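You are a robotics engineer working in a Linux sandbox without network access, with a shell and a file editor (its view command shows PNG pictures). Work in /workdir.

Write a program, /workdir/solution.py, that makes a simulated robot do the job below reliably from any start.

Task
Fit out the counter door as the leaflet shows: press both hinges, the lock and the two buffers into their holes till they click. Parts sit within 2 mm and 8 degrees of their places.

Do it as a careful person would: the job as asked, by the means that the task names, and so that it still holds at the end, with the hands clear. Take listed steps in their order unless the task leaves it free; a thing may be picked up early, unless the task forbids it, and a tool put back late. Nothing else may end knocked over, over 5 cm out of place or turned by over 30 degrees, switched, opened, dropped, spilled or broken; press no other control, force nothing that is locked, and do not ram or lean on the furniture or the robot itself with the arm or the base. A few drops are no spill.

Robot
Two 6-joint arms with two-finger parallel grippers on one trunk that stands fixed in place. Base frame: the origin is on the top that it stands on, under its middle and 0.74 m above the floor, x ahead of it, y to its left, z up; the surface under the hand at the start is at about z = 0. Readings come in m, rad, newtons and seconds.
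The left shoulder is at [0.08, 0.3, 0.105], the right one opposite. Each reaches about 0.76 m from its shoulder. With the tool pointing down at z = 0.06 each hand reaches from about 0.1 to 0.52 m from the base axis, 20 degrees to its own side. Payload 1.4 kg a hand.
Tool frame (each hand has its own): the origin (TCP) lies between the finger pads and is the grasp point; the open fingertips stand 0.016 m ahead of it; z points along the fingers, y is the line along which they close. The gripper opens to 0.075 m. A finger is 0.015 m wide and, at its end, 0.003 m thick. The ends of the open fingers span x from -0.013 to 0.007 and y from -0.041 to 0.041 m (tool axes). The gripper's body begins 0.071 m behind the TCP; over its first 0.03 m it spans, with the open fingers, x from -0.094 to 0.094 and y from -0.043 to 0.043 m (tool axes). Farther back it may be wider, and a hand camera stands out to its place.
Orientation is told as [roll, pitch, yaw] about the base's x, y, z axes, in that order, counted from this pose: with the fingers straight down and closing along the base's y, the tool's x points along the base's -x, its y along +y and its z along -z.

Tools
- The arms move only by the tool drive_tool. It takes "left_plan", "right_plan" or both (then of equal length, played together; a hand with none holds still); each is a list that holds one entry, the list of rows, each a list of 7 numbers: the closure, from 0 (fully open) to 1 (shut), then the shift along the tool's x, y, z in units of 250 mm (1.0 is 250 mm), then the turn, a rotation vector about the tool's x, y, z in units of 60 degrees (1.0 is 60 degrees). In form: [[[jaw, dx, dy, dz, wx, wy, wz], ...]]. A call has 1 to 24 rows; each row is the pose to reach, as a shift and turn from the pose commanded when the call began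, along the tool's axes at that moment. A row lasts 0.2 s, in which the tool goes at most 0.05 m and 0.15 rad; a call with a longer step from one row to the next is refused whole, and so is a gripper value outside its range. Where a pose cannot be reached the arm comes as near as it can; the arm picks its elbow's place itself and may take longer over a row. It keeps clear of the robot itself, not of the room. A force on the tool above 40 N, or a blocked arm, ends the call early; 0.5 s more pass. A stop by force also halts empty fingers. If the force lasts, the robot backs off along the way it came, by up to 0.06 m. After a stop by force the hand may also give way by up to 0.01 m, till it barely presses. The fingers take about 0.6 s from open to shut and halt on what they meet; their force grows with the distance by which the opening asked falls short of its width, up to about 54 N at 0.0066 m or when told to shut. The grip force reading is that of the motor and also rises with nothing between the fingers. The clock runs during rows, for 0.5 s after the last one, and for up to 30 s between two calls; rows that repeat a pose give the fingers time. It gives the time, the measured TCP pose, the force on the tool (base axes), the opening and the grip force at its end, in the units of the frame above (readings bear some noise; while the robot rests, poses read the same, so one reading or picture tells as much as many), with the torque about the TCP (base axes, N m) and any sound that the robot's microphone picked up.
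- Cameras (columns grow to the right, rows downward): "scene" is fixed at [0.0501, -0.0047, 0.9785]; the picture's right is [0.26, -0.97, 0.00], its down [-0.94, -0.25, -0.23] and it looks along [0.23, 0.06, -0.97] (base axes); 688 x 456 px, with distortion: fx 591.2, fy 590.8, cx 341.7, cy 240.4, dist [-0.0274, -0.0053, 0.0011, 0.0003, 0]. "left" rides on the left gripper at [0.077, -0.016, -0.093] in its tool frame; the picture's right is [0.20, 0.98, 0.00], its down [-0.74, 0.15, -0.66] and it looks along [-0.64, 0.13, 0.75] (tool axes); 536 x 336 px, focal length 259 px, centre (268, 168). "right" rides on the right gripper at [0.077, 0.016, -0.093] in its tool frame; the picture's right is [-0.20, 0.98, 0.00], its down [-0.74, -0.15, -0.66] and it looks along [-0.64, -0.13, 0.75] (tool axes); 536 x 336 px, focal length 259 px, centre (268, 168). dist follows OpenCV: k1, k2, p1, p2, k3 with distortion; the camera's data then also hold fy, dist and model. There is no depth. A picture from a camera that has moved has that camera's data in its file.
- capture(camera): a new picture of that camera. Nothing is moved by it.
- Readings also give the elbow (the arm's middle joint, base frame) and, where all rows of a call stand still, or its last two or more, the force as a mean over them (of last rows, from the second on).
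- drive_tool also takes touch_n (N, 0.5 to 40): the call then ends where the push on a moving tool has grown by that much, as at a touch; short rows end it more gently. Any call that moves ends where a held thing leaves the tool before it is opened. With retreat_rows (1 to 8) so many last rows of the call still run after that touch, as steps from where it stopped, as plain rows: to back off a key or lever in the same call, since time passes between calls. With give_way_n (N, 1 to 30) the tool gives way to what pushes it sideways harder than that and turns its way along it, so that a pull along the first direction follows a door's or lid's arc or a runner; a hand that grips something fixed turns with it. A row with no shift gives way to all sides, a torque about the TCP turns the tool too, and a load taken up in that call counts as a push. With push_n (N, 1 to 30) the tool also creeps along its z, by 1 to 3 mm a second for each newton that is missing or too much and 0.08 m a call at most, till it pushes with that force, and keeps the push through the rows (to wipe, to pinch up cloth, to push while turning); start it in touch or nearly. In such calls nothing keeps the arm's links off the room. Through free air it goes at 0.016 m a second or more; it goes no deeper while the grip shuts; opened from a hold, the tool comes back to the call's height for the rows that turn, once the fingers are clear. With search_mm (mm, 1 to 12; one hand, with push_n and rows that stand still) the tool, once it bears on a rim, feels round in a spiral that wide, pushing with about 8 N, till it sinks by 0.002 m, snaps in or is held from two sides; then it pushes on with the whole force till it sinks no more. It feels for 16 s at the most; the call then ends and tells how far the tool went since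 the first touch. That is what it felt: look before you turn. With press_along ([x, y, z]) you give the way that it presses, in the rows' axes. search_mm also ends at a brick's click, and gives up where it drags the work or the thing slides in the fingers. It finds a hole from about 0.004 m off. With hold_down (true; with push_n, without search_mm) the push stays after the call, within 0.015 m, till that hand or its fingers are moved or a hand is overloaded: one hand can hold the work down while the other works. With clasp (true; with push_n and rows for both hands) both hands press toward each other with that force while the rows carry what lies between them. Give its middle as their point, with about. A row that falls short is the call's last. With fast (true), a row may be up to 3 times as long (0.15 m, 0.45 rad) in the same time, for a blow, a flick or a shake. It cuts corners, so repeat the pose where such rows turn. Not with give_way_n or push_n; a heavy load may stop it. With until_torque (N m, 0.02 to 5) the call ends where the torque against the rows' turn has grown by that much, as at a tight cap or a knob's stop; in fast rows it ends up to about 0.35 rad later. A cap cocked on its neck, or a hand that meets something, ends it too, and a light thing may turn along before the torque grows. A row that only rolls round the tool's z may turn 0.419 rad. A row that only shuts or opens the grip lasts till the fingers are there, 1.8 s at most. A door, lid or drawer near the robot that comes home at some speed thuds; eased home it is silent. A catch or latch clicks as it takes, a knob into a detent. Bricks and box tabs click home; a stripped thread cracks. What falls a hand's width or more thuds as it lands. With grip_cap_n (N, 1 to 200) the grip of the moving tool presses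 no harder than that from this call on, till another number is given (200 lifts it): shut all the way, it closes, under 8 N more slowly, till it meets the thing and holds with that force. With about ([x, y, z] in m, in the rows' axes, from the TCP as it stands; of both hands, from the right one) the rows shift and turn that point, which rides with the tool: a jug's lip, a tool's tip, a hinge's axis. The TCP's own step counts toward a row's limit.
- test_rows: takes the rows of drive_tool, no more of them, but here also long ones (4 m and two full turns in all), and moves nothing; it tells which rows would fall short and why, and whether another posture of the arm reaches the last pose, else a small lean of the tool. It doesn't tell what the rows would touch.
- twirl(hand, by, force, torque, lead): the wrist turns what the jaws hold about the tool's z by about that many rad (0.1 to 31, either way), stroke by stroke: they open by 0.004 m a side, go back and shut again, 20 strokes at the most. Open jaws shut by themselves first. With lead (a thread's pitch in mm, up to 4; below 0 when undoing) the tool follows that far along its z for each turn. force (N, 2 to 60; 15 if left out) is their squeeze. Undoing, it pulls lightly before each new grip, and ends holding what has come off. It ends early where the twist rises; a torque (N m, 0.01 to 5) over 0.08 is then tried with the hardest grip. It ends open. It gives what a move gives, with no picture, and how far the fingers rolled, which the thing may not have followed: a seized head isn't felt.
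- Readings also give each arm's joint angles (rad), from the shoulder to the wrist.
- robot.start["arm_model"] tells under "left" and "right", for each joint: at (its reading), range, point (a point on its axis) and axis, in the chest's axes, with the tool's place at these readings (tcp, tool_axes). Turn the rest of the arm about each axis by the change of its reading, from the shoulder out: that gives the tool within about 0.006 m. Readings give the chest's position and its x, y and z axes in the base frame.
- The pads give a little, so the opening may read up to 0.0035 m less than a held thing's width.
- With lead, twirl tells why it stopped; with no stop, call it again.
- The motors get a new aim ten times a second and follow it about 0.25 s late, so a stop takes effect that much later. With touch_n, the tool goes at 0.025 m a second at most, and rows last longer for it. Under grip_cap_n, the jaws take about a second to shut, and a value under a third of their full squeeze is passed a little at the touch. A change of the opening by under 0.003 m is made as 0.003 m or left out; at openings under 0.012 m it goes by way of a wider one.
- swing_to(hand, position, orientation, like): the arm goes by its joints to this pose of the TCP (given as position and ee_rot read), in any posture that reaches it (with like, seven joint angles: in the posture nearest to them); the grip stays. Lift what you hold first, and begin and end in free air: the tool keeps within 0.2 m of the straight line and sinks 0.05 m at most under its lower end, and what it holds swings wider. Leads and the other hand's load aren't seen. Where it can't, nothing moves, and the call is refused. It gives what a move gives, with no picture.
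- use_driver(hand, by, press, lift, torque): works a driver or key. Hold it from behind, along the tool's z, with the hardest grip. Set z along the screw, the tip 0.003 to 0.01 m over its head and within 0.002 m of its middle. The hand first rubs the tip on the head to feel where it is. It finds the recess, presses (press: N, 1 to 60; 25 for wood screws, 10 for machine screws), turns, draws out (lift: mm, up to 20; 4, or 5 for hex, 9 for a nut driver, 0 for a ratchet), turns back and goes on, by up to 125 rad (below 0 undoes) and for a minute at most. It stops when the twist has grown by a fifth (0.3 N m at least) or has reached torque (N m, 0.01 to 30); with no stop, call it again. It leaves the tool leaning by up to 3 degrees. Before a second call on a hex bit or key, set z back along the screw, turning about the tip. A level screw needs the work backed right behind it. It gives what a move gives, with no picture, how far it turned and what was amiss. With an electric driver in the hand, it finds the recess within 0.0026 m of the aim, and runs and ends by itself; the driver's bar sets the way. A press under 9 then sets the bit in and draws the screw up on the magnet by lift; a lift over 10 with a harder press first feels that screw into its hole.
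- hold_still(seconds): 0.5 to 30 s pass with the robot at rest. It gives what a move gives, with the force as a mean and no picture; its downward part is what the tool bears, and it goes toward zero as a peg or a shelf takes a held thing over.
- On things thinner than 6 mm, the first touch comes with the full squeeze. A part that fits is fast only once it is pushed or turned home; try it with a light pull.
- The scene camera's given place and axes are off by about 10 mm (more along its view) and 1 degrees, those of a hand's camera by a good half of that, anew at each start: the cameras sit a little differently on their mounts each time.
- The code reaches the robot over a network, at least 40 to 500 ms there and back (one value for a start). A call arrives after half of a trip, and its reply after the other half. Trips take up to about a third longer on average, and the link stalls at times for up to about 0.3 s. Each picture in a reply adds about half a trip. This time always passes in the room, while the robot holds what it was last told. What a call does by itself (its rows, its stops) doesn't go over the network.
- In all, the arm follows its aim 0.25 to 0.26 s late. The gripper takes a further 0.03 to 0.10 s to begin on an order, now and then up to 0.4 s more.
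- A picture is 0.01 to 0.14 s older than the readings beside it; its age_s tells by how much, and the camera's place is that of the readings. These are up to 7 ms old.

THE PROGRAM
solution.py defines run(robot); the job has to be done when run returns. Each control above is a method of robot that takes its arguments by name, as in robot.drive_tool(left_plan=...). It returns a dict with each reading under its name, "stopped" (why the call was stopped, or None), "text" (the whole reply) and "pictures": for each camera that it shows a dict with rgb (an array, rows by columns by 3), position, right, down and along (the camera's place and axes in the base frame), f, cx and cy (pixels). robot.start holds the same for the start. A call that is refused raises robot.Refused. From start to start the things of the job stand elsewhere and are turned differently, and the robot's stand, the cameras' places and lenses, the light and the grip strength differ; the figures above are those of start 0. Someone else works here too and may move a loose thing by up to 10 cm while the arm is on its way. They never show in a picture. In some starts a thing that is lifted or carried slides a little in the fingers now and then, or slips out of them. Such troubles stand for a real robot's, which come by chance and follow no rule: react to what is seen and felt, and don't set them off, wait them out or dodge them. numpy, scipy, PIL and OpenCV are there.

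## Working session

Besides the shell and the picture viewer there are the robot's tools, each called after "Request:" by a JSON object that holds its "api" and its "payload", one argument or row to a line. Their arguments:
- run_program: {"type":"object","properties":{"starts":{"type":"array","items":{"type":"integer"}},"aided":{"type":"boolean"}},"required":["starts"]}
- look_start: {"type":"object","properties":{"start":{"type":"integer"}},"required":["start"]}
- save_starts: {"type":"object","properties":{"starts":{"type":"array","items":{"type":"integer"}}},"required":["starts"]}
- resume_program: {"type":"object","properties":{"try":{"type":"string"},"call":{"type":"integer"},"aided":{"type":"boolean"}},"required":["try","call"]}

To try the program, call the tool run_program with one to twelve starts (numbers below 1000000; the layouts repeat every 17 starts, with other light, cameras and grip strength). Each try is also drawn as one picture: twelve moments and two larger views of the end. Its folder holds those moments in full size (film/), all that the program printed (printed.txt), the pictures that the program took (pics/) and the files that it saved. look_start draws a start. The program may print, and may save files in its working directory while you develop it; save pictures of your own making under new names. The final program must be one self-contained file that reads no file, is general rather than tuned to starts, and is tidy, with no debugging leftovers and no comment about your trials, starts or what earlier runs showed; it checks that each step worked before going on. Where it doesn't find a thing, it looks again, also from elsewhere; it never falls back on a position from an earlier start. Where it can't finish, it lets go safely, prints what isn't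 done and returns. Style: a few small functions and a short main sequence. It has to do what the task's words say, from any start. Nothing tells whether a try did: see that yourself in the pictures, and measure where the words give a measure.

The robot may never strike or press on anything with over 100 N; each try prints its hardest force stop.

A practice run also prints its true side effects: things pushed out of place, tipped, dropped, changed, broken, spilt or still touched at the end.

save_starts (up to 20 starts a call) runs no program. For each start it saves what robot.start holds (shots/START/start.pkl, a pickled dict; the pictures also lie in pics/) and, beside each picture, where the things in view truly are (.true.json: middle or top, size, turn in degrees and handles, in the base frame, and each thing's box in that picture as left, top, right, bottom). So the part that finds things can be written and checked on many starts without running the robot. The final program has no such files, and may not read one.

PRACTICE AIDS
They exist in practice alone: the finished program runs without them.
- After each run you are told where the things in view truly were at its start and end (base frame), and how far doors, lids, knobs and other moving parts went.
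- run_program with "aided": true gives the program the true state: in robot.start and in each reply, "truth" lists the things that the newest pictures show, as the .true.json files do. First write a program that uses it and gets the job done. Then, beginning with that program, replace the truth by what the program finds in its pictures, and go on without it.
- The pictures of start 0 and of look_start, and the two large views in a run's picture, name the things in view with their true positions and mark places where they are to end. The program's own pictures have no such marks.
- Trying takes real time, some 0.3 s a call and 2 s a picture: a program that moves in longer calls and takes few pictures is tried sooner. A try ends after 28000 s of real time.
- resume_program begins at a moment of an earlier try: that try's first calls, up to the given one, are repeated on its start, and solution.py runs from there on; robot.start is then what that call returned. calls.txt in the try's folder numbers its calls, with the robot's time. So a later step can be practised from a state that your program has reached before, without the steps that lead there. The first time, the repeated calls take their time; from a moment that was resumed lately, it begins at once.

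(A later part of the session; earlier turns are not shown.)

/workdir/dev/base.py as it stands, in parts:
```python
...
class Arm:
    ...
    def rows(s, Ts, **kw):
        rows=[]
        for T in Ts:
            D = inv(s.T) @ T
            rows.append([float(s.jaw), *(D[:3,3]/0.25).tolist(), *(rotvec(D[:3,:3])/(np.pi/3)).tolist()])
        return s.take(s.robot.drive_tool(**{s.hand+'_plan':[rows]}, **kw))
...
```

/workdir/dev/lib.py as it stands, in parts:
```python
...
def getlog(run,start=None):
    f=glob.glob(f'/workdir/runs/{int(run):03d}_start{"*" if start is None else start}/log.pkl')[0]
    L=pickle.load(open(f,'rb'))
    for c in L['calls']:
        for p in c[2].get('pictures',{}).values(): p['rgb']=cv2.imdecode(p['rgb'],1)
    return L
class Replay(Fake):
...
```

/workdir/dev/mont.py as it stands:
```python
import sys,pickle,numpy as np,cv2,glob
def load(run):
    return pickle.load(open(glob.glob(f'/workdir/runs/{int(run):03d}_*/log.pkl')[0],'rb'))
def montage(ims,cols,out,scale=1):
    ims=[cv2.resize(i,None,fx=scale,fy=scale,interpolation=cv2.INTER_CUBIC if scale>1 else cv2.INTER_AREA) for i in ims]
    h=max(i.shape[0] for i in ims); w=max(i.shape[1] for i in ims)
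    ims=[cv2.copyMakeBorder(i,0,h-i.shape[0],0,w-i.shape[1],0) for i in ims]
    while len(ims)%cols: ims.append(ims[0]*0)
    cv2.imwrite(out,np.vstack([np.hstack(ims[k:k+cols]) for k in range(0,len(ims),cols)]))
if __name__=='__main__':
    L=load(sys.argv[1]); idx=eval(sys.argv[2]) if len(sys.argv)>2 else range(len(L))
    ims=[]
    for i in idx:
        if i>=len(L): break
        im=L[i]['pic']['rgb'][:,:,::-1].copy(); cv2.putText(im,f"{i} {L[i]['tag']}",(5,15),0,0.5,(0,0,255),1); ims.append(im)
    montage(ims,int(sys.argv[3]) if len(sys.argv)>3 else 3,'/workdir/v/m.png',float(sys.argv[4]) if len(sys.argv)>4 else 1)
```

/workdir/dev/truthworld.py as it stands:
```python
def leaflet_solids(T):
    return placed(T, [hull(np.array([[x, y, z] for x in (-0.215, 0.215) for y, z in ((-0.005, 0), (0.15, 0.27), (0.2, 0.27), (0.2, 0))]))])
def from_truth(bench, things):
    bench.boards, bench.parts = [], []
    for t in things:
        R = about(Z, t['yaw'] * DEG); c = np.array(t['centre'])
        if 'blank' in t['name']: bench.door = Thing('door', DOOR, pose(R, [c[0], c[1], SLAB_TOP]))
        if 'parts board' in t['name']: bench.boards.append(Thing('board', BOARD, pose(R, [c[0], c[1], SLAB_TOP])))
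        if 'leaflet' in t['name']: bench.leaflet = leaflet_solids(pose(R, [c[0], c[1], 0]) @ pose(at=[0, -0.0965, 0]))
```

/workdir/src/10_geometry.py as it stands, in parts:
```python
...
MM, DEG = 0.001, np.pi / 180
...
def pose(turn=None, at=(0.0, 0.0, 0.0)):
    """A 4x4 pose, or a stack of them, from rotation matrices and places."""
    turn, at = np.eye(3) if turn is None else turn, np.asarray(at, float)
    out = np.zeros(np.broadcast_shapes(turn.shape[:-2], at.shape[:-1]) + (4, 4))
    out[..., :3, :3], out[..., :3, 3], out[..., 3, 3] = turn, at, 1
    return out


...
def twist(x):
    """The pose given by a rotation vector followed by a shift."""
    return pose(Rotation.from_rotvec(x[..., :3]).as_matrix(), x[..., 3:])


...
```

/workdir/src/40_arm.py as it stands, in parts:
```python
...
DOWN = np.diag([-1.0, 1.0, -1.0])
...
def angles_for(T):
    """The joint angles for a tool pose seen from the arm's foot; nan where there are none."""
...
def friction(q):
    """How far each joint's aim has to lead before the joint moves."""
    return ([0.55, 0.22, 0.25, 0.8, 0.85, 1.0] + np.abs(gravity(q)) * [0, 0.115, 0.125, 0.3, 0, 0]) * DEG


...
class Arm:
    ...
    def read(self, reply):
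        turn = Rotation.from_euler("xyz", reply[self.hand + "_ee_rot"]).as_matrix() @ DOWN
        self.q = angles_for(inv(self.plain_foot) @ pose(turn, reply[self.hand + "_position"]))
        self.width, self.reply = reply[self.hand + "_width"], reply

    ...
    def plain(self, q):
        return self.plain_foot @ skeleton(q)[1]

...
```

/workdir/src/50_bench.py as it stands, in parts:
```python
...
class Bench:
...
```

Request:
{"api": "run_program", "payload": {
  "starts": [0,7],
  "aided": true
}}

```text
start 0: the program ran to its end; ended at 329 s after 124 calls; force stops 0; side effects: none; picture: runs/012_start0/film.png
truly, at the start (base frame, m): counter door blank middle [0.247, 0.026, 0.009], turned 22.0 degrees; concealed hinge middle [0.366, 0.27, 0.046], turned 2.0 degrees; concealed hinge middle [0.36, -0.255, 0.046], turned -180.0 degrees; brass cupboard lock middle [0.272, -0.232, 0.016], turned 0.0 degrees; door buffer middle [0.266, 0.342, 0.008], turned -149.0 degrees; door buffer middle [0.219, -0.247, 0.008], turned 112.0 degrees; hinge parts board middle [0.326, 0.268, 0.009], turned -88.0 degrees; lock parts board middle [0.32, -0.255, 0.009], turned -90.0 degrees; counter door leaflet middle [0.572, 0.037, 0.133], turned -88.0 degrees
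truly, at the end (base frame, m): counter door blank middle [0.248, 0.028, 0.009], turned 23.0 degrees; concealed hinge middle [0.129, 0.064, 0.046], turned 23.0 degrees; concealed hinge middle [0.362, -0.251, 0.046], turned -179.0 degrees; brass cupboard lock middle [0.273, -0.231, 0.016], turned 1.0 degrees; door buffer middle [0.266, 0.342, 0.008], turned -149.0 degrees; door buffer middle [0.219, -0.247, 0.008], turned 112.0 degrees; lock parts board middle [0.321, -0.252, 0.009], turned -89.0 degrees; counter door leaflet middle [0.572, 0.037, 0.133], turned -88.0 degrees; hinge parts board middle [0.326, 0.268, 0.009], turned -88.0 degrees
hinge 0.77 [ 2.88 -4.9   0.59]
hinge 0.78 [-3.2  -2.91 -0.12]
lock 0.84 [-2.45 -2.78  0.29]
buffer 0.6 [ 4.07 -3.41  0.02]
buffer 0.78 [-2.77 -1.16  0.28]
pick hinge 0.77 [ 0.12  0.21 -0.13  1.19 -0.15  1.26] 0.0174 53.9
 in hand 0.74 [-0.31 -0.61  0.02  1.05  0.39 -0.23] 0.0174
  seen 0.67 0.85 [ 1.04 -0.31 -0.39 -0.45  4.33 27.95]
  seen 0.65 0.85 [ 0.37  0.03  0.06  1.69  2.34 18.05]
  seen 0.68 0.84 [ 2.26  0.06 -0.1  -1.02  2.86 15.46]
  search 16.2 s [ 0.47  0.71  0.24  0.67 -0.69  0.15] [-1.2, -1.3, 0.3] ['the left tool went since the first touch: [0.0022, -0.0006, -0.0117]', 'heard: snap', 'stopped in row 3 (left hand): it sank and bears again, or is held from two sides; the commanded pose is now the measured one']
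  seen 0.73 0.81 [-1.77 -0.05  0.27  0.06  0.49  0.98]
pick hinge 0.75 [ -1.09  -5.67   0.67 -26.27  -6.1   -1.62] 0.0 38.0
 in hand 0.08 [-0.05 15.53 -0.05  5.24 -0.04 -2.81] 0.0
  seen 0.21 0.08 [ -7.82   2.65  -0.21  -7.31 -17.96  13.26]
  seen 0.24 0.05 [-12.07   2.96  -0.   -10.98 -10.75   6.12]
  seen 0.28 0.02 [-16.36   2.02   0.13  -7.45 -14.22  18.62]
  search 11.9 s [-19.46  -2.32   0.14  -4.43  -3.21  11.27] [0.5, 0.2, 4.9] ['the right tool went since the first touch: [-0.0088, 0.0081, -0.0094]', 'stopped in row 3 (right hand): it sank and bears again, or is held from two sides; the commanded pose is now the measured one']
  seen 0.29 0.01 [-19.57  -2.33  -0.06  -3.65  -3.73  10.54]
pick lock 0.78 [-0.35 -0.15 -0.64 -0.05 -0.98 -3.47] 0.0391 54.3
 in hand 0.3 [ 0.02 11.87 -0.03  4.81 -0.08  5.59] 0.0
  seen 0.14 0.87 [-16.98  -0.02   0.51  -1.58  -4.26  29.9 ]
  seen 0.12 0.88 [-3.69  0.44  0.23  0.36 -1.26 17.66]
  seen 0.12 0.88 [-12.19  -0.31   0.15  -0.54  -5.02  21.91]
  search 21.1 s [-13.37   4.64  -1.4    0.43  -1.5  -25.46] [-3.5, -8.3, 9.2] ['the right tool went since the first touch: [-0.0006, -0.0004, -0.001]']
  seen 0.20 0.84 [ -5.4    4.78  -2.21  -0.39   4.39 -19.2 ]
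buffer skipped
buffer skipped
cpu 16 s, sim 328 s, calls 124, pictures 39

start 7: the program ran to its end; ended at 215 s after 89 calls; force stops 0; side effects: none; picture: runs/012_start7/film.png
truly, at the start (base frame, m): counter door blank middle [0.252, -0.05, 0.009], turned 89.0 degrees; concealed hinge middle [0.358, 0.219, 0.046], turned -11.0 degrees; concealed hinge middle [0.36, -0.305, 0.046], turned -180.0 degrees; brass cupboard lock middle [0.272, -0.282, 0.016], turned 0.0 degrees; door buffer middle [0.233, 0.338, 0.008], turned 1.0 degrees; door buffer middle [0.27, -0.34, 0.019], turned -90.0 degrees; lock parts board middle [0.32, -0.305, 0.009], turned -90.0 degrees; hinge parts board middle [0.319, 0.226, 0.009], turned -101.0 degrees; counter door leaflet middle [0.57, -0.048, 0.133], turned -93.0 degrees
truly, at the end (base frame, m): counter door blank middle [0.252, -0.05, 0.009], turned 89.0 degrees; concealed hinge middle [0.175, 0.046, 0.046], turned 89.0 degrees; concealed hinge middle [0.36, -0.306, 0.046], turned -180.0 degrees; brass cupboard lock middle [0.272, -0.282, 0.016], turned 0.0 degrees; door buffer middle [0.233, 0.338, 0.008], turned 1.0 degrees; door buffer middle [0.27, -0.34, 0.019], turned -90.0 degrees; lock parts board middle [0.32, -0.305, 0.009], turned -90.0 degrees; counter door leaflet middle [0.57, -0.048, 0.133], turned -93.0 degrees
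hinge 0.81 [2.01 4.23 0.02]
hinge 0.68 [12.25  6.89 -0.05]
lock 0.78 [12.72  4.17 -0.39]
buffer 0.79 [-0.29  2.41 -0.36]
buffer 0.87 [13.66  4.29 -0.12]
pick hinge 0.8 [ 0.05 -0.06 -0.21  0.34 -0.07  1.82] 0.0173 58.1
 in hand 0.69 [-0.56 -3.21 -0.12  1.56  0.17 -0.39] 0.0173
  seen 0.65 0.84 [ 4.3  -0.16 -0.09  0.92  1.3  22.27]
  seen 0.63 0.85 [ 0.3  -0.21 -0.27  1.42  0.47 18.87]
  seen 0.56 0.83 [-0.33 -0.27  0.01  1.86 -1.91 10.93]
  search 4.0 s [-0.86  0.95 -0.13 -1.08 -2.52 -3.75] [0.6, -0.4, 1.6] ['the left tool went since the first touch: [0.0, 0.0, -0.0081]', 'heard: snap', 'stopped in row 3 (left hand): it sank and bears again, or is held from two sides; the commanded pose is now the measured one']
  seen 0.67 0.81 [ 0.17  0.46  0.11 -0.28  0.79  1.15]
pick hinge 0.65 [  3.62   2.1    0.29   3.85   6.54 -32.78] 0.0 44.9
 in hand 0.23 [ -0.06 -11.95  -0.04  -5.91   0.01  -0.98] 0.0
no seat
cpu 15 s, sim 215 s, calls 89, pictures 27
```

```bash
cd /workdir/dev; cat > calls.py <<'E'
from lib import *
L=getlog(sys.argv[1],sys.argv[2]); a,b=int(sys.argv[3]),int(sys.argv[4])
for n,(name,kw,out) in enumerate(L['calls']):
    if not a<=n<b: continue
    if name=='capture': print(n,'capture',kw['camera']); continue
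    h='left' if 'left_plan' in kw or kw.get('hand')=='left' else 'right'; rows=kw.get(h+'_plan',[[]])[0]
    if 'refused' in out: print(n,name,out); continue
    print(n,h[0],name[:5],len(rows),'t%.0f'%out['clock'],np.array(rows[-1])*[1,250,250,250,60,60,60] if rows else '',(np.array(out[h+'_position'])*1000).round(1),'F',out[h+'_ft_force'],'w',out[h+'_width'],{k:v for k,v in kw.items() if 'plan' not in k and k not in('press_along','position','orientation','hand')} or '',[l[:110] for l in out['text'].split('\n') if not l.startswith(('left_','right_','chest','clock','left j','right j'))] or '')
E
python calls.py 12 7 66 89
```

```text
66 capture left
67 l drive 20 t176 [   1.   -220.06 -157.72    9.93    5.32    2.35  -99.99] [166.   47.8  94.6] F [1.7, -1.6, 0.0] w 0.0173  
68 capture left
69 l drive 16 t180 [ 1.   -3.33  2.24  5.67 -1.67 -4.6   0.59] [163.9  48.5  90.6] F [-0.1, 0.0, -0.7] w 0.0173  
70 capture left
71 l drive 16 t184 [ 1.   -0.07 -0.96  4.21  0.11 -0.23 -0.13] [164.2  48.7  85.2] F [0.0, 0.0, -1.8] w 0.0173  
72 capture left
73 l drive 3 t188 [ 1.  0.  0.  0.  0.  0. -0.] [164.3  46.7  70.3] F [0.6, -0.4, 1.6] w 0.0173 {'push_n': 25, 'search_mm': 4} ['the left tool went since the first touch: [0.0, 0.0, -0.0081]', 'heard: snap', 'stopped in row 3 (left hand): it sank and bears again, or is held from two sides; the commanded pose is now th']
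74 capture left
75 l drive 2 t190 [ 0.61  0.    0.    0.    0.   -0.    0.  ] [164.6  46.9  70.5] F [0.2, -0.2, -0.7] w 0.0293  
76 l swing 0 t191  [164.7  47.   70.5] F [-0.1, 0.1, 0.3] w 0.0293  
77 l drive 9 t193 [  0.61  -4.94  -1.08 -50.91   1.45  -0.96  -0.7 ] [166.7  46.9 111.8] F [-0.4, -0.1, -1.2] w 0.0293  
78 capture left
79 l drive 19 t198 [   0.61  -84.22  310.5  -340.06  -16.67  -71.62  -15.83] [249.7 368.5 443.4] F [0.8, -0.7, -2.5] w 0.0293  
80 r drive 20 t202 [  0.61 308.99  82.87 168.75 -76.1   52.27 -93.79] [ 347.  -313.3  101.4] F [1.4, -0.7, 0.9] w 0.0292  
81 r drive 3 t203 [ 0.61  0.    0.    0.    0.   -0.   -0.  ] [ 347.  -313.2  101.2] F [-0.1, 0.1, 0.6] w 0.0292  
82 capture right
83 r drive 10 t206 [ 0.61  6.09 -8.96 48.84  1.56  1.77  1.76] [ 345.9 -318.    92.8] F [-4.6, 4.3, 29.3] w 0.0288  
84 r drive 16 t210 [ 0.61  0.34 -1.72 -8.11  1.02 -0.94 -0.36] [ 348.2 -318.5   94.2] F [-6.1, 3.8, 24.5] w 0.0288  
85 r drive 2 t211 [ 1. -0.  0.  0. -0. -0. -0.] [ 354.9 -319.5   94.7] F [-3.0, 3.8, 22.7] w 0.0  
86 r drive 3 t213 [ 1. -0.  0.  0. -0. -0. -0.] [ 354.9 -319.5   94.7] F [-3.4, 4.8, 23.2] w 0.0  
87 r drive 10 t215 [  1.    -4.93   8.11 -66.23   3.96  -0.21   0.38] [ 343.9 -315.8  115.4] F [-1.4, 0.0, -1.6] w 0.0  
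88 capture right
```

View /workdir/runs/012_start7/film.png

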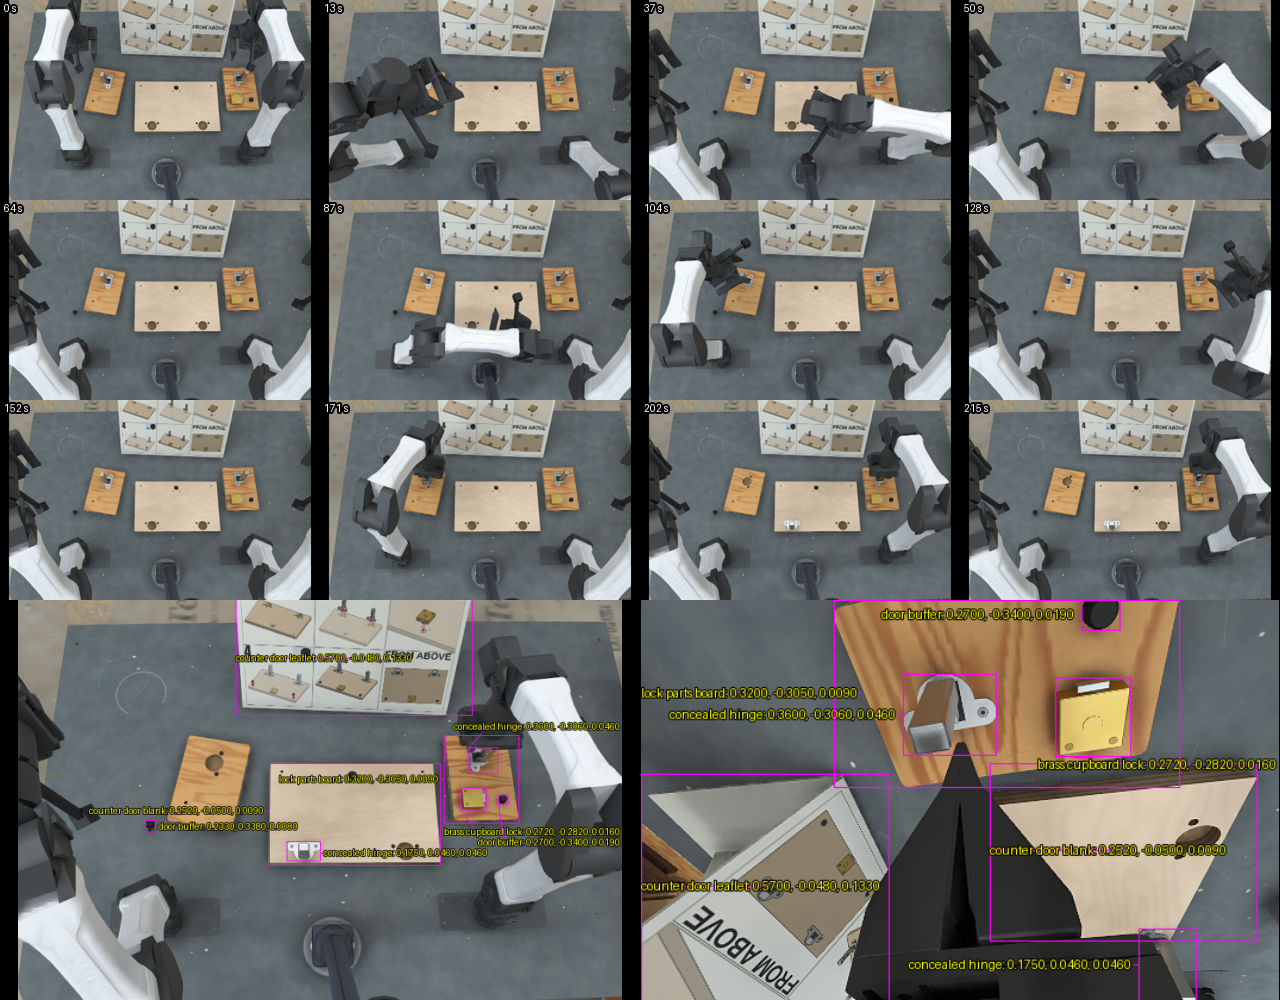

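```bash
cd /workdir/dev; cat > t14.py <<'E'
from lib import *
def track(L):
    r=Replay(L); b=Bench(r); out_=[]
    for n,(name,kw,out) in enumerate(L['calls']):
        if 'left_position' not in out: continue
        for arm in b.arms:
            q0,aim0=arm.q,arm.aim; arm.read(out)
            if name=='swing_to' and kw['hand']==arm.hand: arm.aim=angles_for(inv(arm.plain_foot)@pose(Rotation.from_euler('xyz',kw['orientation']).as_matrix()@DOWN,kw['position']))
            if arm.hand+'_plan' in kw:
                rows=np.array(kw[arm.hand+'_plan'][0])
                aims=angles_for(inv(arm.plain_foot)@arm.plain(arm.aim)@twist(np.c_[rows[:,4:]*60*DEG,rows[:,1:4]*.25]))
                arm.aim=arm.q if out['stopped'] else aims[-1]
                out_.append(dict(n=n,hand=arm.hand,q0=q0,aim0=aim0,aims=aims,q=arm.q,out=out,kw=kw))
    return out_
if __name__=='__main__':
  for run,st in [(10,s) for s in (0,1,2,3,4,7,8,9,11,12,15,21)]+[(12,0),(12,7)]:
    L=pickle.load(open(f'../runs/{run:03d}_start{st}/log.pkl','rb')); C=track(L)
    for hand in('left','right'):
        R=[]
        for c in C:
            A=np.vstack([c['aim0'],c['aims']])
            if c['hand']!=hand or len(A)<8 or abs(A[-1]-A[-5]).max()>1e-4 or c['out']['stopped']: continue
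            k=np.flatnonzero(abs(np.diff(A,axis=0)).max(1)>1e-5)
            if not len(k): continue
            last=A[-1]-A[max(k[-1]-2,0)]
            R.append(np.where(abs(last)>4*DEG,(c['aims'][-1]-c['q'])*np.sign(last)/friction(c['q']),np.nan))
        print(run,st,hand,len(R),np.nanmedian(R,0),np.nanstd(R,0))
E
python t14.py 2>/dev/null
```

```text
10 0 left 14 [0.45 0.32 0.77 1.31 1.36 0.97] [0.47 0.76 0.13 0.16 0.3  0.23]
10 0 right 15 [0.62 1.17 0.8  0.62 1.19 0.94] [0.35 0.62 0.13 0.26 0.31 0.21]
10 1 left 17 [0.3  0.7  1.   0.74 1.49 0.71] [0.63 0.66 0.35 0.28 0.46 0.18]
10 1 right 17 [0.58 0.71 0.84 1.02 1.41 0.93] [0.24 0.27 0.29 0.04 0.75 0.23]
10 2 left 15 [0.43 0.71 0.95 0.79 1.49 0.68] [0.63 0.44 0.24 0.25 0.46 0.21]
10 2 right 15 [0.63 0.82 0.79 0.84 1.   0.61] [1.08 0.29 0.36 0.22 0.31 0.22]
10 3 left 14 [0.83 0.95 1.   0.95 1.44 0.82] [0.25 0.41 0.33 0.2  0.25 0.21]
10 3 right 14 [0.56 0.78 0.92 0.84 1.18 0.86] [0.27 0.67 0.17 0.14 0.29 0.12]
10 4 left 15 [0.85 0.75 1.09 0.86 1.15 0.75] [0.35 0.58 0.19 0.27 0.33 0.21]
10 4 right 17 [0.63 0.91 0.77 0.96 1.46 0.81] [0.52 0.29 0.26 0.31 0.28 0.22]
10 7 left 17 [0.68 0.92 0.96 1.1  1.32 0.79] [0.63 0.34 0.36 0.08 0.38 0.18]
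10 7 right 18 [0.54 0.7  0.78 0.95 1.39 0.75] [0.44 0.67 0.35 0.08 0.23 0.24]
10 8 left 15 [0.72 0.82 1.   0.96 1.3  0.74] [0.47 0.78 0.38 0.21 0.2  0.28]
10 8 right 10 [1.17 0.68 0.97 0.84 1.45 0.49] [0.54 0.61 0.35 0.03 0.15 0.4 ]
10 9 left 16 [0.26 0.76 1.07 1.01 1.21 0.69] [0.84 0.94 0.3  0.23 0.33 0.24]
10 9 right 16 [0.76 0.83 1.15 0.98 1.23 0.82] [0.49 0.19 0.3  0.28 0.33 0.22]
10 11 left 14 [0.77 0.83 1.09 0.94 1.31 0.66] [0.97 0.67 0.4  0.   0.3  0.28]
10 11 right 17 [0.56 1.05 1.01 1.   1.03 0.82] [1.01 0.8  0.34 0.35 0.3  0.32]
10 12 left 16 [0.57 0.99 0.96 0.86 1.24 0.65] [1.34 0.43 0.21 0.45 0.59 0.34]
10 12 right 17 [0.6  0.76 1.06 0.85 0.87 0.73] [0.93 0.59 0.4  0.31 0.77 0.31]
10 15 left 14 [0.61 0.74 0.96 0.82 1.45 0.67] [1.54 1.09 0.39 0.56 1.17 0.59]
10 15 right 16 [0.73 0.95 0.97 1.05 1.25 0.92] [0.41 0.26 0.19 0.1  0.26 0.24]
10 21 left 31 [4.5  3.92 0.87 0.62 2.71 0.27] [6.1  4.86 1.33 0.51 4.9  1.57]
10 21 right 15 [0.66 0.95 1.03 0.86 1.35 0.87] [0.99 0.77 0.37 0.16 0.68 0.29]
12 0 left 12 [0.61 0.54 0.75 0.89 1.24 0.97] [0.3  0.26 0.45 0.11 0.4  0.16]
12 0 right 15 [0.77 0.65 1.11 0.97 1.22 0.84] [0.36 0.68 1.25 1.19 0.3  0.49]
12 7 left 12 [0.73 0.95 0.86 1.18 1.26 0.9 ] [0.62 0.58 0.4  0.2  0.23 0.14]
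12 7 right 8 [0.38 0.93 0.78 1.23 1.44 0.6 ] [0.56 0.32 0.45 0.01 0.27 0.28]
```

```bash
cd /workdir/dev; cat e2.py e3.py | head -100; cat t4.py t5.py | head -60
```

```text
def hull(T,w=0.041):
    P=[[x,y*s,z] for s in(-1,1) for x,y,z in((0.007,w,0.016),(-0.013,w,0.016),(0,w+.01,-0.02),(-0.03,w+.015,-0.03),(0,w+.03,-0.06),(-.06,w+.03,-.06),(-.09,.06,-.075),(-.09,0,-.075),(0,0,-0.075),(-.045,0,-.075),(0.09,0.03,-0.08),(0.05,0,-0.09))]
    return np.array(P)@T[:3,:3].T+T[:3,3]
def clear(T,tall):
    P=hull(T)
    if P[:,2].min()<0.042: return False
    for c in tall:
        if ((np.hypot(*(P[:,:2]-c[:2]).T)<0.045)&(P[:,2]<0.10)).any(): return False
    if ((P[:,0]>0.45+0.4*P[:,2])&(P[:,2]<0.3)&(abs(P[:,1])<0.28)).any(): return False
    return np.hypot(P[:,0],P[:,1]).min()>0.1
def view2(hand,target,elev,az,tall,near):
    a=np.array([np.cos(az)*np.cos(elev),np.sin(az)*np.cos(elev),-np.sin(elev)])
    u=np.array([-np.sin(az),np.cos(az),0]); B=np.array([u,np.cross(a,u),a]).T
    for dist in (0.11,0.13,0.15,0.17,0.2):
        best=(-9,None)
        for roll in np.radians(np.arange(0,360,10)):
            C=pose(B@rz(roll)@rx(-0.12),np.array(target)-dist*a)
            T=C@inv(MOUNT[hand]); q=ik(hand,T); m=margin(q)
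            if m<0.06 or not clear(T,tall): continue
            sc=min(m,0.25)-0.1*np.abs(q-near).max()
            if sc>best[0]: best=(sc,q)
        if best[1] is not None: return best[1]
def run(robot):
    L,R=Arm(robot,'left'),Arm(robot,'right')
    tr=robot.start['truth']
    tall=[np.array(t['centre']) for t in tr if t['name']=='concealed hinge' and t['tilt']<30]
    for A in (R,L):
        q0=A.q.copy()
        up=q0.copy(); up[1]-=0.3; up[2]-=0.1; up[3]=1.3
        A.goq(up)
        for t in tr:
            if 'board' in t['name'] or 'counter' in t['name'] or t['centre'][1]*SIDE[A.hand]<0: continue
            if A is L and 'buffer' in t['name']: continue
            for elev,az in ((90,0),(50,0),(50,90),(50,-90),(20,0),(25,60),(25,-60),(25,100),(25,-100),(55,150),(55,-150)):
                q=view2(A.hand,t['centre'],np.radians(elev),np.radians(az),tall,A.q)
                if q is None: continue
                ok=lambda a,b: all(clear(fk(A.hand,a+(b-a)*k/15),tall) for k in range(1,16))
                if not ok(A.q,q):
                    hi=[np.array([x[0],x[1]-0.35,x[2]-0.1,x[3],x[4],x[5]]) for x in (A.q,q)]
                    if not(ok(A.q,hi[0]) and ok(*hi) and ok(hi[1],q)): continue
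                    A.goq(hi[0]);A.goq(hi[1])
                r=A.goq(q)
                A.snap('%s %s %s'%(t['name'][-6:],elev,az))
        x=A.q; A.goq(np.array([x[0],x[1]-0.35,x[2]-0.1,x[3],x[4],x[5]]))
        A.goq(up)
    save()
    h='right'; A=R
    T=pose(DOWN,[0.40,-0.40,0.10])
    r=A.take(robot.swing_to(hand=h,position=T[:3,3].tolist(),orientation=[0,0,0])); print(r['text'])
    qc=ik(h,T)
    print('after swing',np.round(np.degrees(A.q-qc),2))
    for j in range(6):
        for d in [1,1,1,1,1,-1,-1,-1,-1,-1,-1,-1,-1,1,1,1]:
            q2=qc.copy(); q2[j]+=np.radians(d)*(0.35 if j<3 else 0.8); D=inv(fk(h,qc))@fk(h,q2); qc=q2
            r=A.take(robot.drive_tool(right_plan=[[[0,*(D[:3,3]/.25).tolist(),*(rotvec(D[:3,:3])/(np.pi/3)).tolist()]]*3]))
            print('J',j,d,np.round(np.degrees(read_q(r,h)-qc),2),np.round(np.degrees(read_q(r,h)[j]),2),r.get('right_mean force'),r['right_moment'])
def tool(p,yaw=0,pitch=0,roll=0): return pose(rz(yaw)@ry(pitch)@rx(roll)@DOWN,p)
def reach(A,T,n=2):
    A.goq(ik(A.hand,T))
    for _ in range(n): A.line(T)
def show(R,L,tag,off):
    up=np.array([0.5,0.1,1.4,1.2,0,0]); R.goq(up)
    P=np.array([0.30,0.0,0.22])
    # right hand points to the left; the left camera looks at what it holds
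    for k,(Rr,views) in enumerate(((rx(np.radians(80))@DOWN,[(-60,0)]),)):
      for roll in (-90,0,90):
        T=pose(rz(-0.5)@Rr@rz(np.radians(roll)+0.5),P); q=ik('right',T)
        if margin(q)<0.02: print('no',roll,q); continue
        R.goq(q)
        c=R.T[:3,3]+R.T[:3,2]*off
        for az,el in ((-100,10),(-45,10),(0,10),(-45,55)):
            best=(-9,None); az_,el_=np.radians([az,el])
            a=np.array([np.cos(az_)*np.cos(el_),np.sin(az_)*np.cos(el_),-np.sin(el_)]); u=np.array([-np.sin(az_),np.cos(az_),0]); B=np.array([u,np.cross(a,u),a]).T
            for r_ in np.radians(np.arange(0,360,10)):
                T=pose(B@rz(r_)@rx(-0.2),c-0.2*a)@inv(MOUNT['left']); q=ik('left',T); m=margin(q)
                P_=HULL@T[:3,:3].T+T[:3,3]
                if m<0.05 or P_[:,2].min()<0.1 or np.hypot(P_[:,0],P_[:,1]).min()<0.11 or P_[:,0].max()>0.5: continue
                sc=min(m,.2)-0.1*abs(q-L.q).max()
                if sc>best[0]: best=(sc,q)
            if best[1] is None: print('no view',az,el); continue
            L.goq(best[1]); L.snap(f'{tag} {roll} {az} {el}'); LOG[-1]['other']=R.T.copy()
    R.goq(up)
def run(robot):
    L,R=Arm(robot,'left'),Arm(robot,'right')
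    L.goq(np.array([0,-0.2,1.6,1.2,0,0]))
    R.grip(0.04)
    for tag,p,off in (('hinge',[0.36,-0.262,0.072],0.045),('lock',[0.272,-0.232,0.034],0.015)):
        yaw=0 if tag=='hinge' else np.pi/2
        R.grip(0.05 if tag=='hinge' else 0.07)
        reach(R,tool([p[0],p[1],0.125],yaw),1); reach(R,tool(p,yaw)); R.snap(tag+' pre')
        r=R.grip(0); print(r['right_width'],r['right_finger_force'],R.T[:3,3]); R.snap(tag+' held')
        T0=R.T.copy()
        r=R.line(pose(p=[0,0,0.05])@R.T,step=0.008); print(r['text']); R.snap(tag+' up'); print([t for t in LOG[-1]['truth'] if tag in t['name']])
        show(R,L,tag,off)
        q=ik('right',tool([0.42,-0.42,0.11],0)); R.goq(q)
        R.line(tool([0.42+0.05*(tag=='lock'),-0.42+0.08*(tag=='lock'),p[2]-0.003],0),step=0.008); R.snap(tag+' down')
        R.grip(0.07); R.line(pose(p=[0,0,0.06])@R.T); R.snap(tag+' left')
    save()
from lib import *
import sys
data=pickle.load(open('cal9.pkl','rb'))
def levers(q):
    Q=q+np.r_[np.zeros((1,6)),np.eye(6)*1e-4]; J,T=skeleton(Q); z=carry(T,np.array([[-0.035,0,-0.10]]))[:,0,2]
    h=z*1.0+J[:,3,2]*0.4+J[:,2,2]*0.8+J[:,1,2]*1.3
    return -(h[1:]-h[0])/1e-4*9.8
def vtw(T): return np.c_[Rotation.from_matrix(T[:,:3,:3]).as_rotvec(),T[:,:3,3]]
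for st,(b,V,seen) in data.items():
  tr=np.array([s.pose for s in b.slabs]); P=[];Rs=[]
  for v,s,m in seen:
    T=s.pose
    for it in range(6):
        miss=v.misses(m,T); w=np.sqrt(m.weight/(1+(miss/(2 if it<2 else .7))**2)*100/(len(miss)+60))
        J=np.stack([v.misses(m,T@twist(1e-5*e))-miss for e in np.eye(6)],1)/1e-5*w[:,None]
        J2=np.r_[J,np.diag(1/spread_of(5,20))]; T=T@twist(np.linalg.lstsq(J2,-np.r_[miss*w,np.zeros(6)],rcond=None)[0])
    P.append(inv(v.camera)@T); Rs.append(np.linalg.qr(J)[1])
  iP=inv(np.array(P)); Rs=np.array(Rs); k=np.array([b.arms.index(v.arm) for v,s,m in seen]); si=np.array([b.slabs.index(s) for v,s,m in seen])
  Q=np.array([v.q for v,s,m in seen]); LV=np.array([levers(q) for q in Q]); SG=np.array([np.sign(v.last) for v,s,m in seen]); SA=np.array([np.clip((v.aim-v.q)/FRICTION*2,-1,1) for v,s,m in seen])
  for model in sys.argv[1:]:
    def f(x):
        E=x[:96].reshape(2,48); e=E[k]; q=Q+e[:,:6]*ARM_DOUBT[:6]
        if 'flex' in model: q=q+e[:,18:24]*LV*np.array([0,.3,.3,1,1,1])*DEG
        if 'back' in model: q=q+e[:,24:30]*SA*0.2*DEG
        if 'last' in model: q=q+e[:,24:30]*SG*0.2*DEG
        if 'load' in model: q=q+e[:,30:36]*np.tanh(LV/0.1)*0.2*DEG
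        if 'geom' in model: q=q+e[:,39:45]*Q*0.01
        F=np.array([a.plain_foot@twist(e[6:12]*ARM_DOUBT[6:12]) for a,e in zip(b.arms,E)]); M=np.array([a.plain_mount@twist(e[12:18]*ARM_DOUBT[12:]) for a,e in zip(b.arms,E)])
        S=np.array([T@twist(FLAT*[0,0,*d,0]) for T,d in zip(tr,x[96:].reshape(-1,3))])
        r=np.einsum('nij,nj->ni',Rs,vtw(iP@inv(F[k]@skeleton(q)[1]@M[k])@S[si]))
        n=norm(r,axis=1,keepdims=True); return np.r_[x,(r*np.sqrt(np.log1p((n/3)**2))*3/n).ravel()]
    x=np.zeros(96+9)
    for j,a in enumerate(b.arms): x[j*48:j*48+18]=a.errors/ARM_DOUBT
    r=least_squares(f,x,max_nfev=15); x=r.x
    print(st,model,'cost %.0f'%(2*r.cost),'prior %.0f'%(x@x),[x[j*48+18:j*48+45][abs(x[j*48+18:j*48+45])>1e-4] for j in (0,1)])
    if model==sys.argv[-1]:
        for j in (0,1): print('   ',x[j*48:j*48+18]*ARM_DOUBT/np.r_[[DEG] * 6, spread_of(1, 1), spread_of(1, 1)])
        print(norm(r.fun[105:].reshape(-1,6),axis=1))
print(LV.mean(0),LV.std(0))
from lib import *
def grav(q):
    lean=np.cumsum(q[...,1:4],-1)-[0,BEND,0]
    return np.cumsum((np.sin(lean)*[9.0,5.4,1.7])[...,::-1],-1)[...,::-1]
def jac(q):
    T=skeleton(q+np.r_[np.zeros((1,6)),np.eye(6)*1e-5])[1]
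    return np.array([np.r_[(t[:3,3]-T[0,:3,3]),Rotation.from_matrix(t[:3,:3]@T[0,:3,:3].T).as_rotvec()] for t in T[1:]])/1e-5

D=[]
for st in (0,1,12):
    L=getlog(9,st); b,V=views_of(L)
    for hand in ('left','right'):
      d=[]
      for v,n in zip(V,L['notes']):
        if v.arm.hand!=hand: continue
        r=L['calls'][v.n-1][2]; h=v.arm.hand; lag=n['aim']-v.q; W=np.r_[r[h+'_ft_force'],r[h+'_moment']]; tau=jac(v.q)@W
        d.append([v.last,lag/DEG,tau,np.r_[0,grav(v.q),0,0]])
      D.append(np.array(d))
montage([plot([(d[:,a,j],d[:,b,j]) for d in D],f'{t} {j}',(260,260)) for a,b,t in((0,1,'lag/last'),(1,2,'tau/lag'),(3,1,'lag/g')) for j in range(6)],6,'../v/m.png')
```

```bash
cd /workdir; grep -l "^J" runs/*/printed.txt; grep -h "^J" runs/*/printed.txt | cut -c1-70 | head -64; head -30 dev/e4.py; cat runs/007_start0/printed.txt | cut -c1-160 | head -40
```

```text
runs/006_start0/printed.txt
J 0 1 [-0.48  0.65  0.03 -0.43 -0.27  0.79] -14.73 [0.39, -0.52, -0.21
J 0 1 [-0.43  0.65  0.03 -0.43 -0.27  0.79] -14.32 [1.13, -0.81, -0.13
J 0 1 [-0.43  0.65  0.03 -0.43 -0.27  0.79] -13.98 [-0.27, -0.54, -0.3
J 0 1 [-0.33  0.65  0.03 -0.43 -0.27  0.79] -13.52 [0.54, -0.71, -0.09
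J 0 1 [-0.45  0.65  0.03 -0.43 -0.27  0.67] -13.29 [0.27, -0.64, -0.35
J 0 -1 [-0.1   0.65  0.03 -0.43 -0.27  0.67] -13.29 [0.96, -0.37, -0.1
J 0 -1 [ 0.14  0.65  0.03 -0.43 -0.27  0.79] -13.41 [-0.14, 0.0, -0.89
J 0 -1 [ 0.32  0.65  0.03 -0.43 -0.22  0.67] -13.58 [0.61, -0.25, -0.1
J 0 -1 [ 0.67  0.65  0.03 -0.43 -0.22  0.79] -13.58 [0.99, 0.11, -0.09
J 0 -1 [ 0.67  0.65  0.03 -0.43 -0.22  0.67] -13.92 [1.03, 0.51, -0.28
J 0 -1 [ 0.62  0.65  0.03 -0.43 -0.22  0.67] -14.32 [0.96, -0.03, -0.1
J 0 -1 [ 0.69  0.54  0.03 -0.43 -0.22  0.67] -14.61 [1.24, 0.41, -0.4]
J 0 -1 [ 0.46  0.65 -0.08 -0.26 -0.27  0.67] -15.18 [0.85, 0.02, -0.31
J 0 1 [ 0.17  0.54 -0.08 -0.26 -0.22  0.67] -15.13 [0.53, -0.04, -0.52
J 0 1 [ 0.05  0.54  0.03 -0.26 -0.22  0.67] -14.9 [1.37, -0.28, -0.38]
J 0 1 [-0.19  0.54  0.03 -0.26 -0.22  0.67] -14.78 [0.88, -0.23, -0.28
J 1 1 [-0.19  0.19  0.03 -0.26 -0.27  0.67] 28.71 [-0.1, -0.2, -0.13] 
J 1 1 [-0.19 -0.05  0.03 -0.26 -0.22  0.67] 28.82 [-0.54, 0.16, -0.3] 
J 1 1 [-0.19 -0.4   0.03 -0.38 -0.22  0.67] 28.82 [0.28, -0.68, 0.27] 
J 1 1 [-0.19 -0.75  0.03 -0.38 -0.27  0.67] 28.82 [-1.34, 0.42, -0.51]
J 1 1 [-0.19 -1.04  0.03 -0.26 -0.22  0.67] 28.88 [-2.42, -0.04, -0.33
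J 1 -1 [-0.19 -0.69 -0.08 -0.15 -0.27  0.62] 28.88 [-2.25, 0.73, -0.6]
J 1 -1 [-0.19 -0.4  -0.08 -0.26 -0.22  0.62] 28.82 [-0.22, 0.02, 0.11]
J 1 -1 [-0.19 -0.05 -0.08 -0.15 -0.22  0.62] 28.82 [-1.17, -0.07, -0.7
J 1 -1 [-0.19  0.3  -0.08 -0.26 -0.27  0.62] 28.82 [-0.18, 0.22, 0.06]
J 1 -1 [-0.19  0.65 -0.08 -0.26 -0.22  0.62] 28.82 [1.08, -0.27, -0.03
J 1 -1 [-0.19  1.   -0.08 -0.26 -0.22  0.62] 28.82 [1.46, -0.46, 0.3] 
J 1 -1 [-0.19  1.35 -0.08 -0.15 -0.22  0.62] 28.82 [1.05, -0.05, -0.36
J 1 -1 [-0.19  1.59 -0.08 -0.26 -0.22  0.5 ] 28.71 [1.54, -0.53, -0.41
J 1 1 [-0.19  1.24 -0.08 -0.15 -0.22  0.62] 28.71 [1.65, -0.49, -0.03]
J 1 1 [-0.13  0.89 -0.08 -0.26 -0.22  0.62] 28.71 [0.86, -0.19, 0.07] 
J 1 1 [-0.13  0.54 -0.08 -0.26 -0.22  0.62] 28.71 [0.49, -0.41, -0.24]
J 2 1 [-0.19  0.54 -0.43 -0.15 -0.27  0.62] 75.0 [1.22, -0.41, 0.06] [
J 2 1 [-0.13  0.54 -0.78 -0.26 -0.22  0.62] 75.0 [1.3, -0.77, 0.02] [0
J 2 1 [-0.13  0.54 -0.56 -0.26 -0.22  0.62] 75.57 [2.05, -0.56, 0.64] 
J 2 1 [-0.13  0.54 -0.79 -0.26 -0.22  0.62] 75.69 [2.31, -0.21, 1.2] [
J 2 1 [-0.13  0.54 -0.74 -0.26 -0.22  0.62] 76.09 [2.15, -0.83, 0.96] 
J 2 -1 [-0.13  0.54 -0.39 -0.15 -0.22  0.62] 76.09 [0.92, -0.36, -0.09
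J 2 -1 [-0.13  0.54 -0.04 -0.15 -0.22  0.62] 76.09 [0.63, -0.49, -0.43
J 2 -1 [-0.13  0.54  0.31 -0.15 -0.22  0.62] 76.09 [-0.07, -0.27, -0.3
J 2 -1 [-0.13  0.54  0.54 -0.15 -0.22  0.5 ] 75.97 [-1.83, 0.44, -1.2]
J 2 -1 [-0.13  0.54  0.89 -0.15 -0.22  0.5 ] 75.97 [-1.26, 0.63, -1.13
J 2 -1 [-0.13  0.54  1.19 -0.26 -0.22  0.5 ] 75.92 [-1.13, 0.53, -1.42
J 2 -1 [-0.13  0.54  1.02 -0.15 -0.22  0.5 ] 75.4 [-2.22, 0.38, -1.64]
J 2 -1 [-0.13  0.54  1.08 -0.26 -0.22  0.5 ] 75.11 [-1.77, 0.31, -1.17
J 2 1 [-0.13  0.54  0.62 -0.15 -0.22  0.5 ] 75.0 [-1.36, 0.46, -1.37] 
J 2 1 [-0.13  0.54  0.27 -0.15 -0.22  0.5 ] 75.0 [-0.59, 0.25, -0.74] 
J 2 1 [-0.13  0.54 -0.08 -0.26 -0.22  0.5 ] 75.0 [1.07, 0.0, 0.11] [0.
J 3 1 [-0.13  0.42 -0.08 -0.83 -0.22  0.5 ] 76.72 [0.79, -0.65, -0.06]
J 3 1 [-0.19  0.42 -0.08 -0.77 -0.22  0.5 ] 77.58 [0.48, -0.12, 0.06] 
J 3 1 [-0.19  0.42 -0.08 -0.54 -0.22  0.5 ] 78.61 [0.35, 0.1, -0.34] [
J 3 1 [-0.19  0.54 -0.08 -0.37 -0.22  0.5 ] 79.58 [-0.5, 0.55, -0.31] 
J 3 1 [-0.13  0.42 -0.08 -1.17 -0.22  0.5 ] 79.58 [1.63, -0.48, 0.4] [
J 3 -1 [-0.19  0.42 -0.08 -0.37 -0.22  0.5 ] 79.58 [0.94, -0.48, -0.03
J 3 -1 [-0.13  0.42 -0.08  0.37 -0.22  0.5 ] 79.53 [0.48, -0.13, -0.2]
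J 3 -1 [-0.01  0.42 -0.08  1.06 -0.22  0.5 ] 79.41 [0.06, -0.24, 0.25]
J 3 -1 [-0.13  0.42 -0.08  1.06 -0.22  0.5 ] 78.61 [-0.01, 0.02, -0.14
J 3 -1 [-0.13  0.42 -0.08  0.94 -0.22  0.5 ] 77.69 [0.23, -0.11, 0.01]
J 3 -1 [-0.13  0.42 -0.08  0.65 -0.22  0.5 ] 76.6 [0.79, -0.36, 0.0] [
J 3 -1 [-0.13  0.42 -0.08  0.54 -0.22  0.5 ] 75.69 [2.11, -0.57, 0.89]
J 3 -1 [-0.13  0.42 -0.08  0.48 -0.22  0.5 ] 74.83 [1.61, -0.63, 0.69]
J 3 1 [-0.01  0.42 -0.08 -0.27 -0.22  0.5 ] 74.89 [1.94, -0.88, 0.31] 
J 3 1 [-0.01  0.42  0.03 -0.95 -0.22  0.5 ] 75.0 [2.09, -0.43, 0.68] [
J 3 1 [-0.13  0.42  0.03 -0.66 -0.22  0.5 ] 76.09 [1.71, -0.55, 0.49] 
BAND=np.radians([0.55,1.4,0.95,0.9,0.85,1.0])
class J:
    def __init__(s,robot,h,T):
        s.robot,s.h=robot,h
        s.r=robot.swing_to(hand=h,position=T[:3,3].tolist(),orientation=Rot.from_matrix(T[:3,:3]@DOWN).as_euler('xyz').tolist()); s.qc=ik(h,T); s.rd()
    def rd(s): s.T=read_pose(s.r,s.h); s.q=ik(s.h,s.T)
    def play(s,qs):
        I=inv(fk(s.h,s.qc)); rows=[]
        for q in qs:
            D=I@fk(s.h,q); rows.append([0,*(D[:3,3]/.25).tolist(),*(rotvec(D[:3,:3])/(np.pi/3)).tolist()])
        s.r=s.robot.drive_tool(**{s.h+'_plan':[rows]}); s.qc=qs[-1].copy(); s.rd()
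        if s.r['stopped']: print(s.r['stopped'])
def run(robot):
    rng=np.random.default_rng(0)
    h='right'; T0=pose(rz(0.3)@DOWN,[0.30,-0.06,0.07])
    A=J(robot,h,pose(rz(0.3)@DOWN,[0.30,-0.06,0.11])); q0=ik(h,T0); A.play([q0]*2)
    S=np.array([1,1,-1,1,-1,1])
    def err(T): return np.round(1000*(A.T-T)[:3,3],1)
    for name,amp,n,hold in (('d1',1.3,16,1),('d2',1.8,20,1),('d3',1.3,10,2),('ff',0,0,0)):
        bias=np.zeros(6); E=[]
        for k in range(7):
            T=pose(p=rng.uniform(-.006,.006,3))@T0; q=ik(h,T); es=[]
            for it in range(2 if amp else 3):
                if amp:
                    qs=[q+bias+S*BAND*(-1)**i*amp*(1-0.7*i/n) for i in range(n) for _ in range(hold)]+[q+bias]*2
                    A.play(qs); bias+=0.7*(q-A.q)
                else:
                    d=q-A.q; lag=A.qc-A.q; move=abs(d)>np.radians(0.08)
                    lag=np.where(np.sign(d)*lag>0.6*BAND,lag,np.sign(d)*0.7*BAND)
                    A.play([np.where(move,q+lag,A.q+0.3*(A.qc-A.q))]*3)
0.0143 53.7 [ 0.3602 -0.2614  0.0738]
clock: 15.9
left_position: [0.3406, 0.2979, 0.2384]
left_ee_rot: [-0.014, -0.534, 0.014]
left_ft_force: [0.4, 0.0, 0.5]
left_mean force: [0.41, -0.16, 1.12]
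left_moment: [-0.03, 0.05, 0.0]
left_width: 0.075
left_finger_force: 0.1
left_joint angles: [0.002, -0.204, 0.0, 1.59, 1.222, 1.564, 0.012]
left_elbow: [0.0259, 0.3001, 0.364]
right_position: [0.3583, -0.2614, 0.1119]
right_ee_rot: [0.002, 0.013, -0.005]
right_ft_force: [-2.4, -0.6, -1.7]
right_mean force: [-1.9, -0.81, -2.54]
right_moment: [-0.02, -0.07, 0.0]
right_width: 0.0143
right_finger_force: 53.9
right_joint angles: [0.11, 0.288, 0.0, 1.55, 1.316, 1.569, 0.115]
right_elbow: [0.1539, -0.29, 0.358]
right joints allow a turn about the tool's z of: [1.92, -2.269]
chest position: [-0.0, -0.0, 0.105]
chest axes: [[1.0, 0.0, 0.0], [0.0, 1.0, 0.0], [0.0, 0.0, 1.0]]
[{'name': 'concealed hinge', 'centre': [0.366, 0.27, 0.046], 'size': [0.062, 0.037, 0.08], 'yaw': 2.0, 'tilt': 1, 'foot_top_z': [0.006, 0.086]}, {'name': 'conce
no 90 [ 0.85468766 -0.38068971  2.71553592 -0.58544735 -0.21277462 -2.67969641]
0.0391 54.1 [ 0.2724 -0.2324  0.0339]
clock: 85.7
left_position: [0.2956, 0.0938, 0.2879]
left_ee_rot: [-0.785, 0.331, 0.441]
left_ft_force: [-0.7, -0.3, -0.5]
left_mean force: [-0.89, -0.12, -0.75]
left_moment: [0.05, -0.07, 0.01]
left_width: 0.075
left_finger_force: 0.1
left_joint angles: [0.25, -0.075, 0.0, 1.543, 1.286, 0.806, 0.986]
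left_elbow: [0.0601, 0.3, 0.3677]
right_position: [0.2664, -0.2361, 0.069]
right_ee_rot: [0.037, 0.021, 1.574]
right_ft_force: [-0.1, -0.8, -3.0]
right_mean force: [-0.4, 0.11, -2.69]
```

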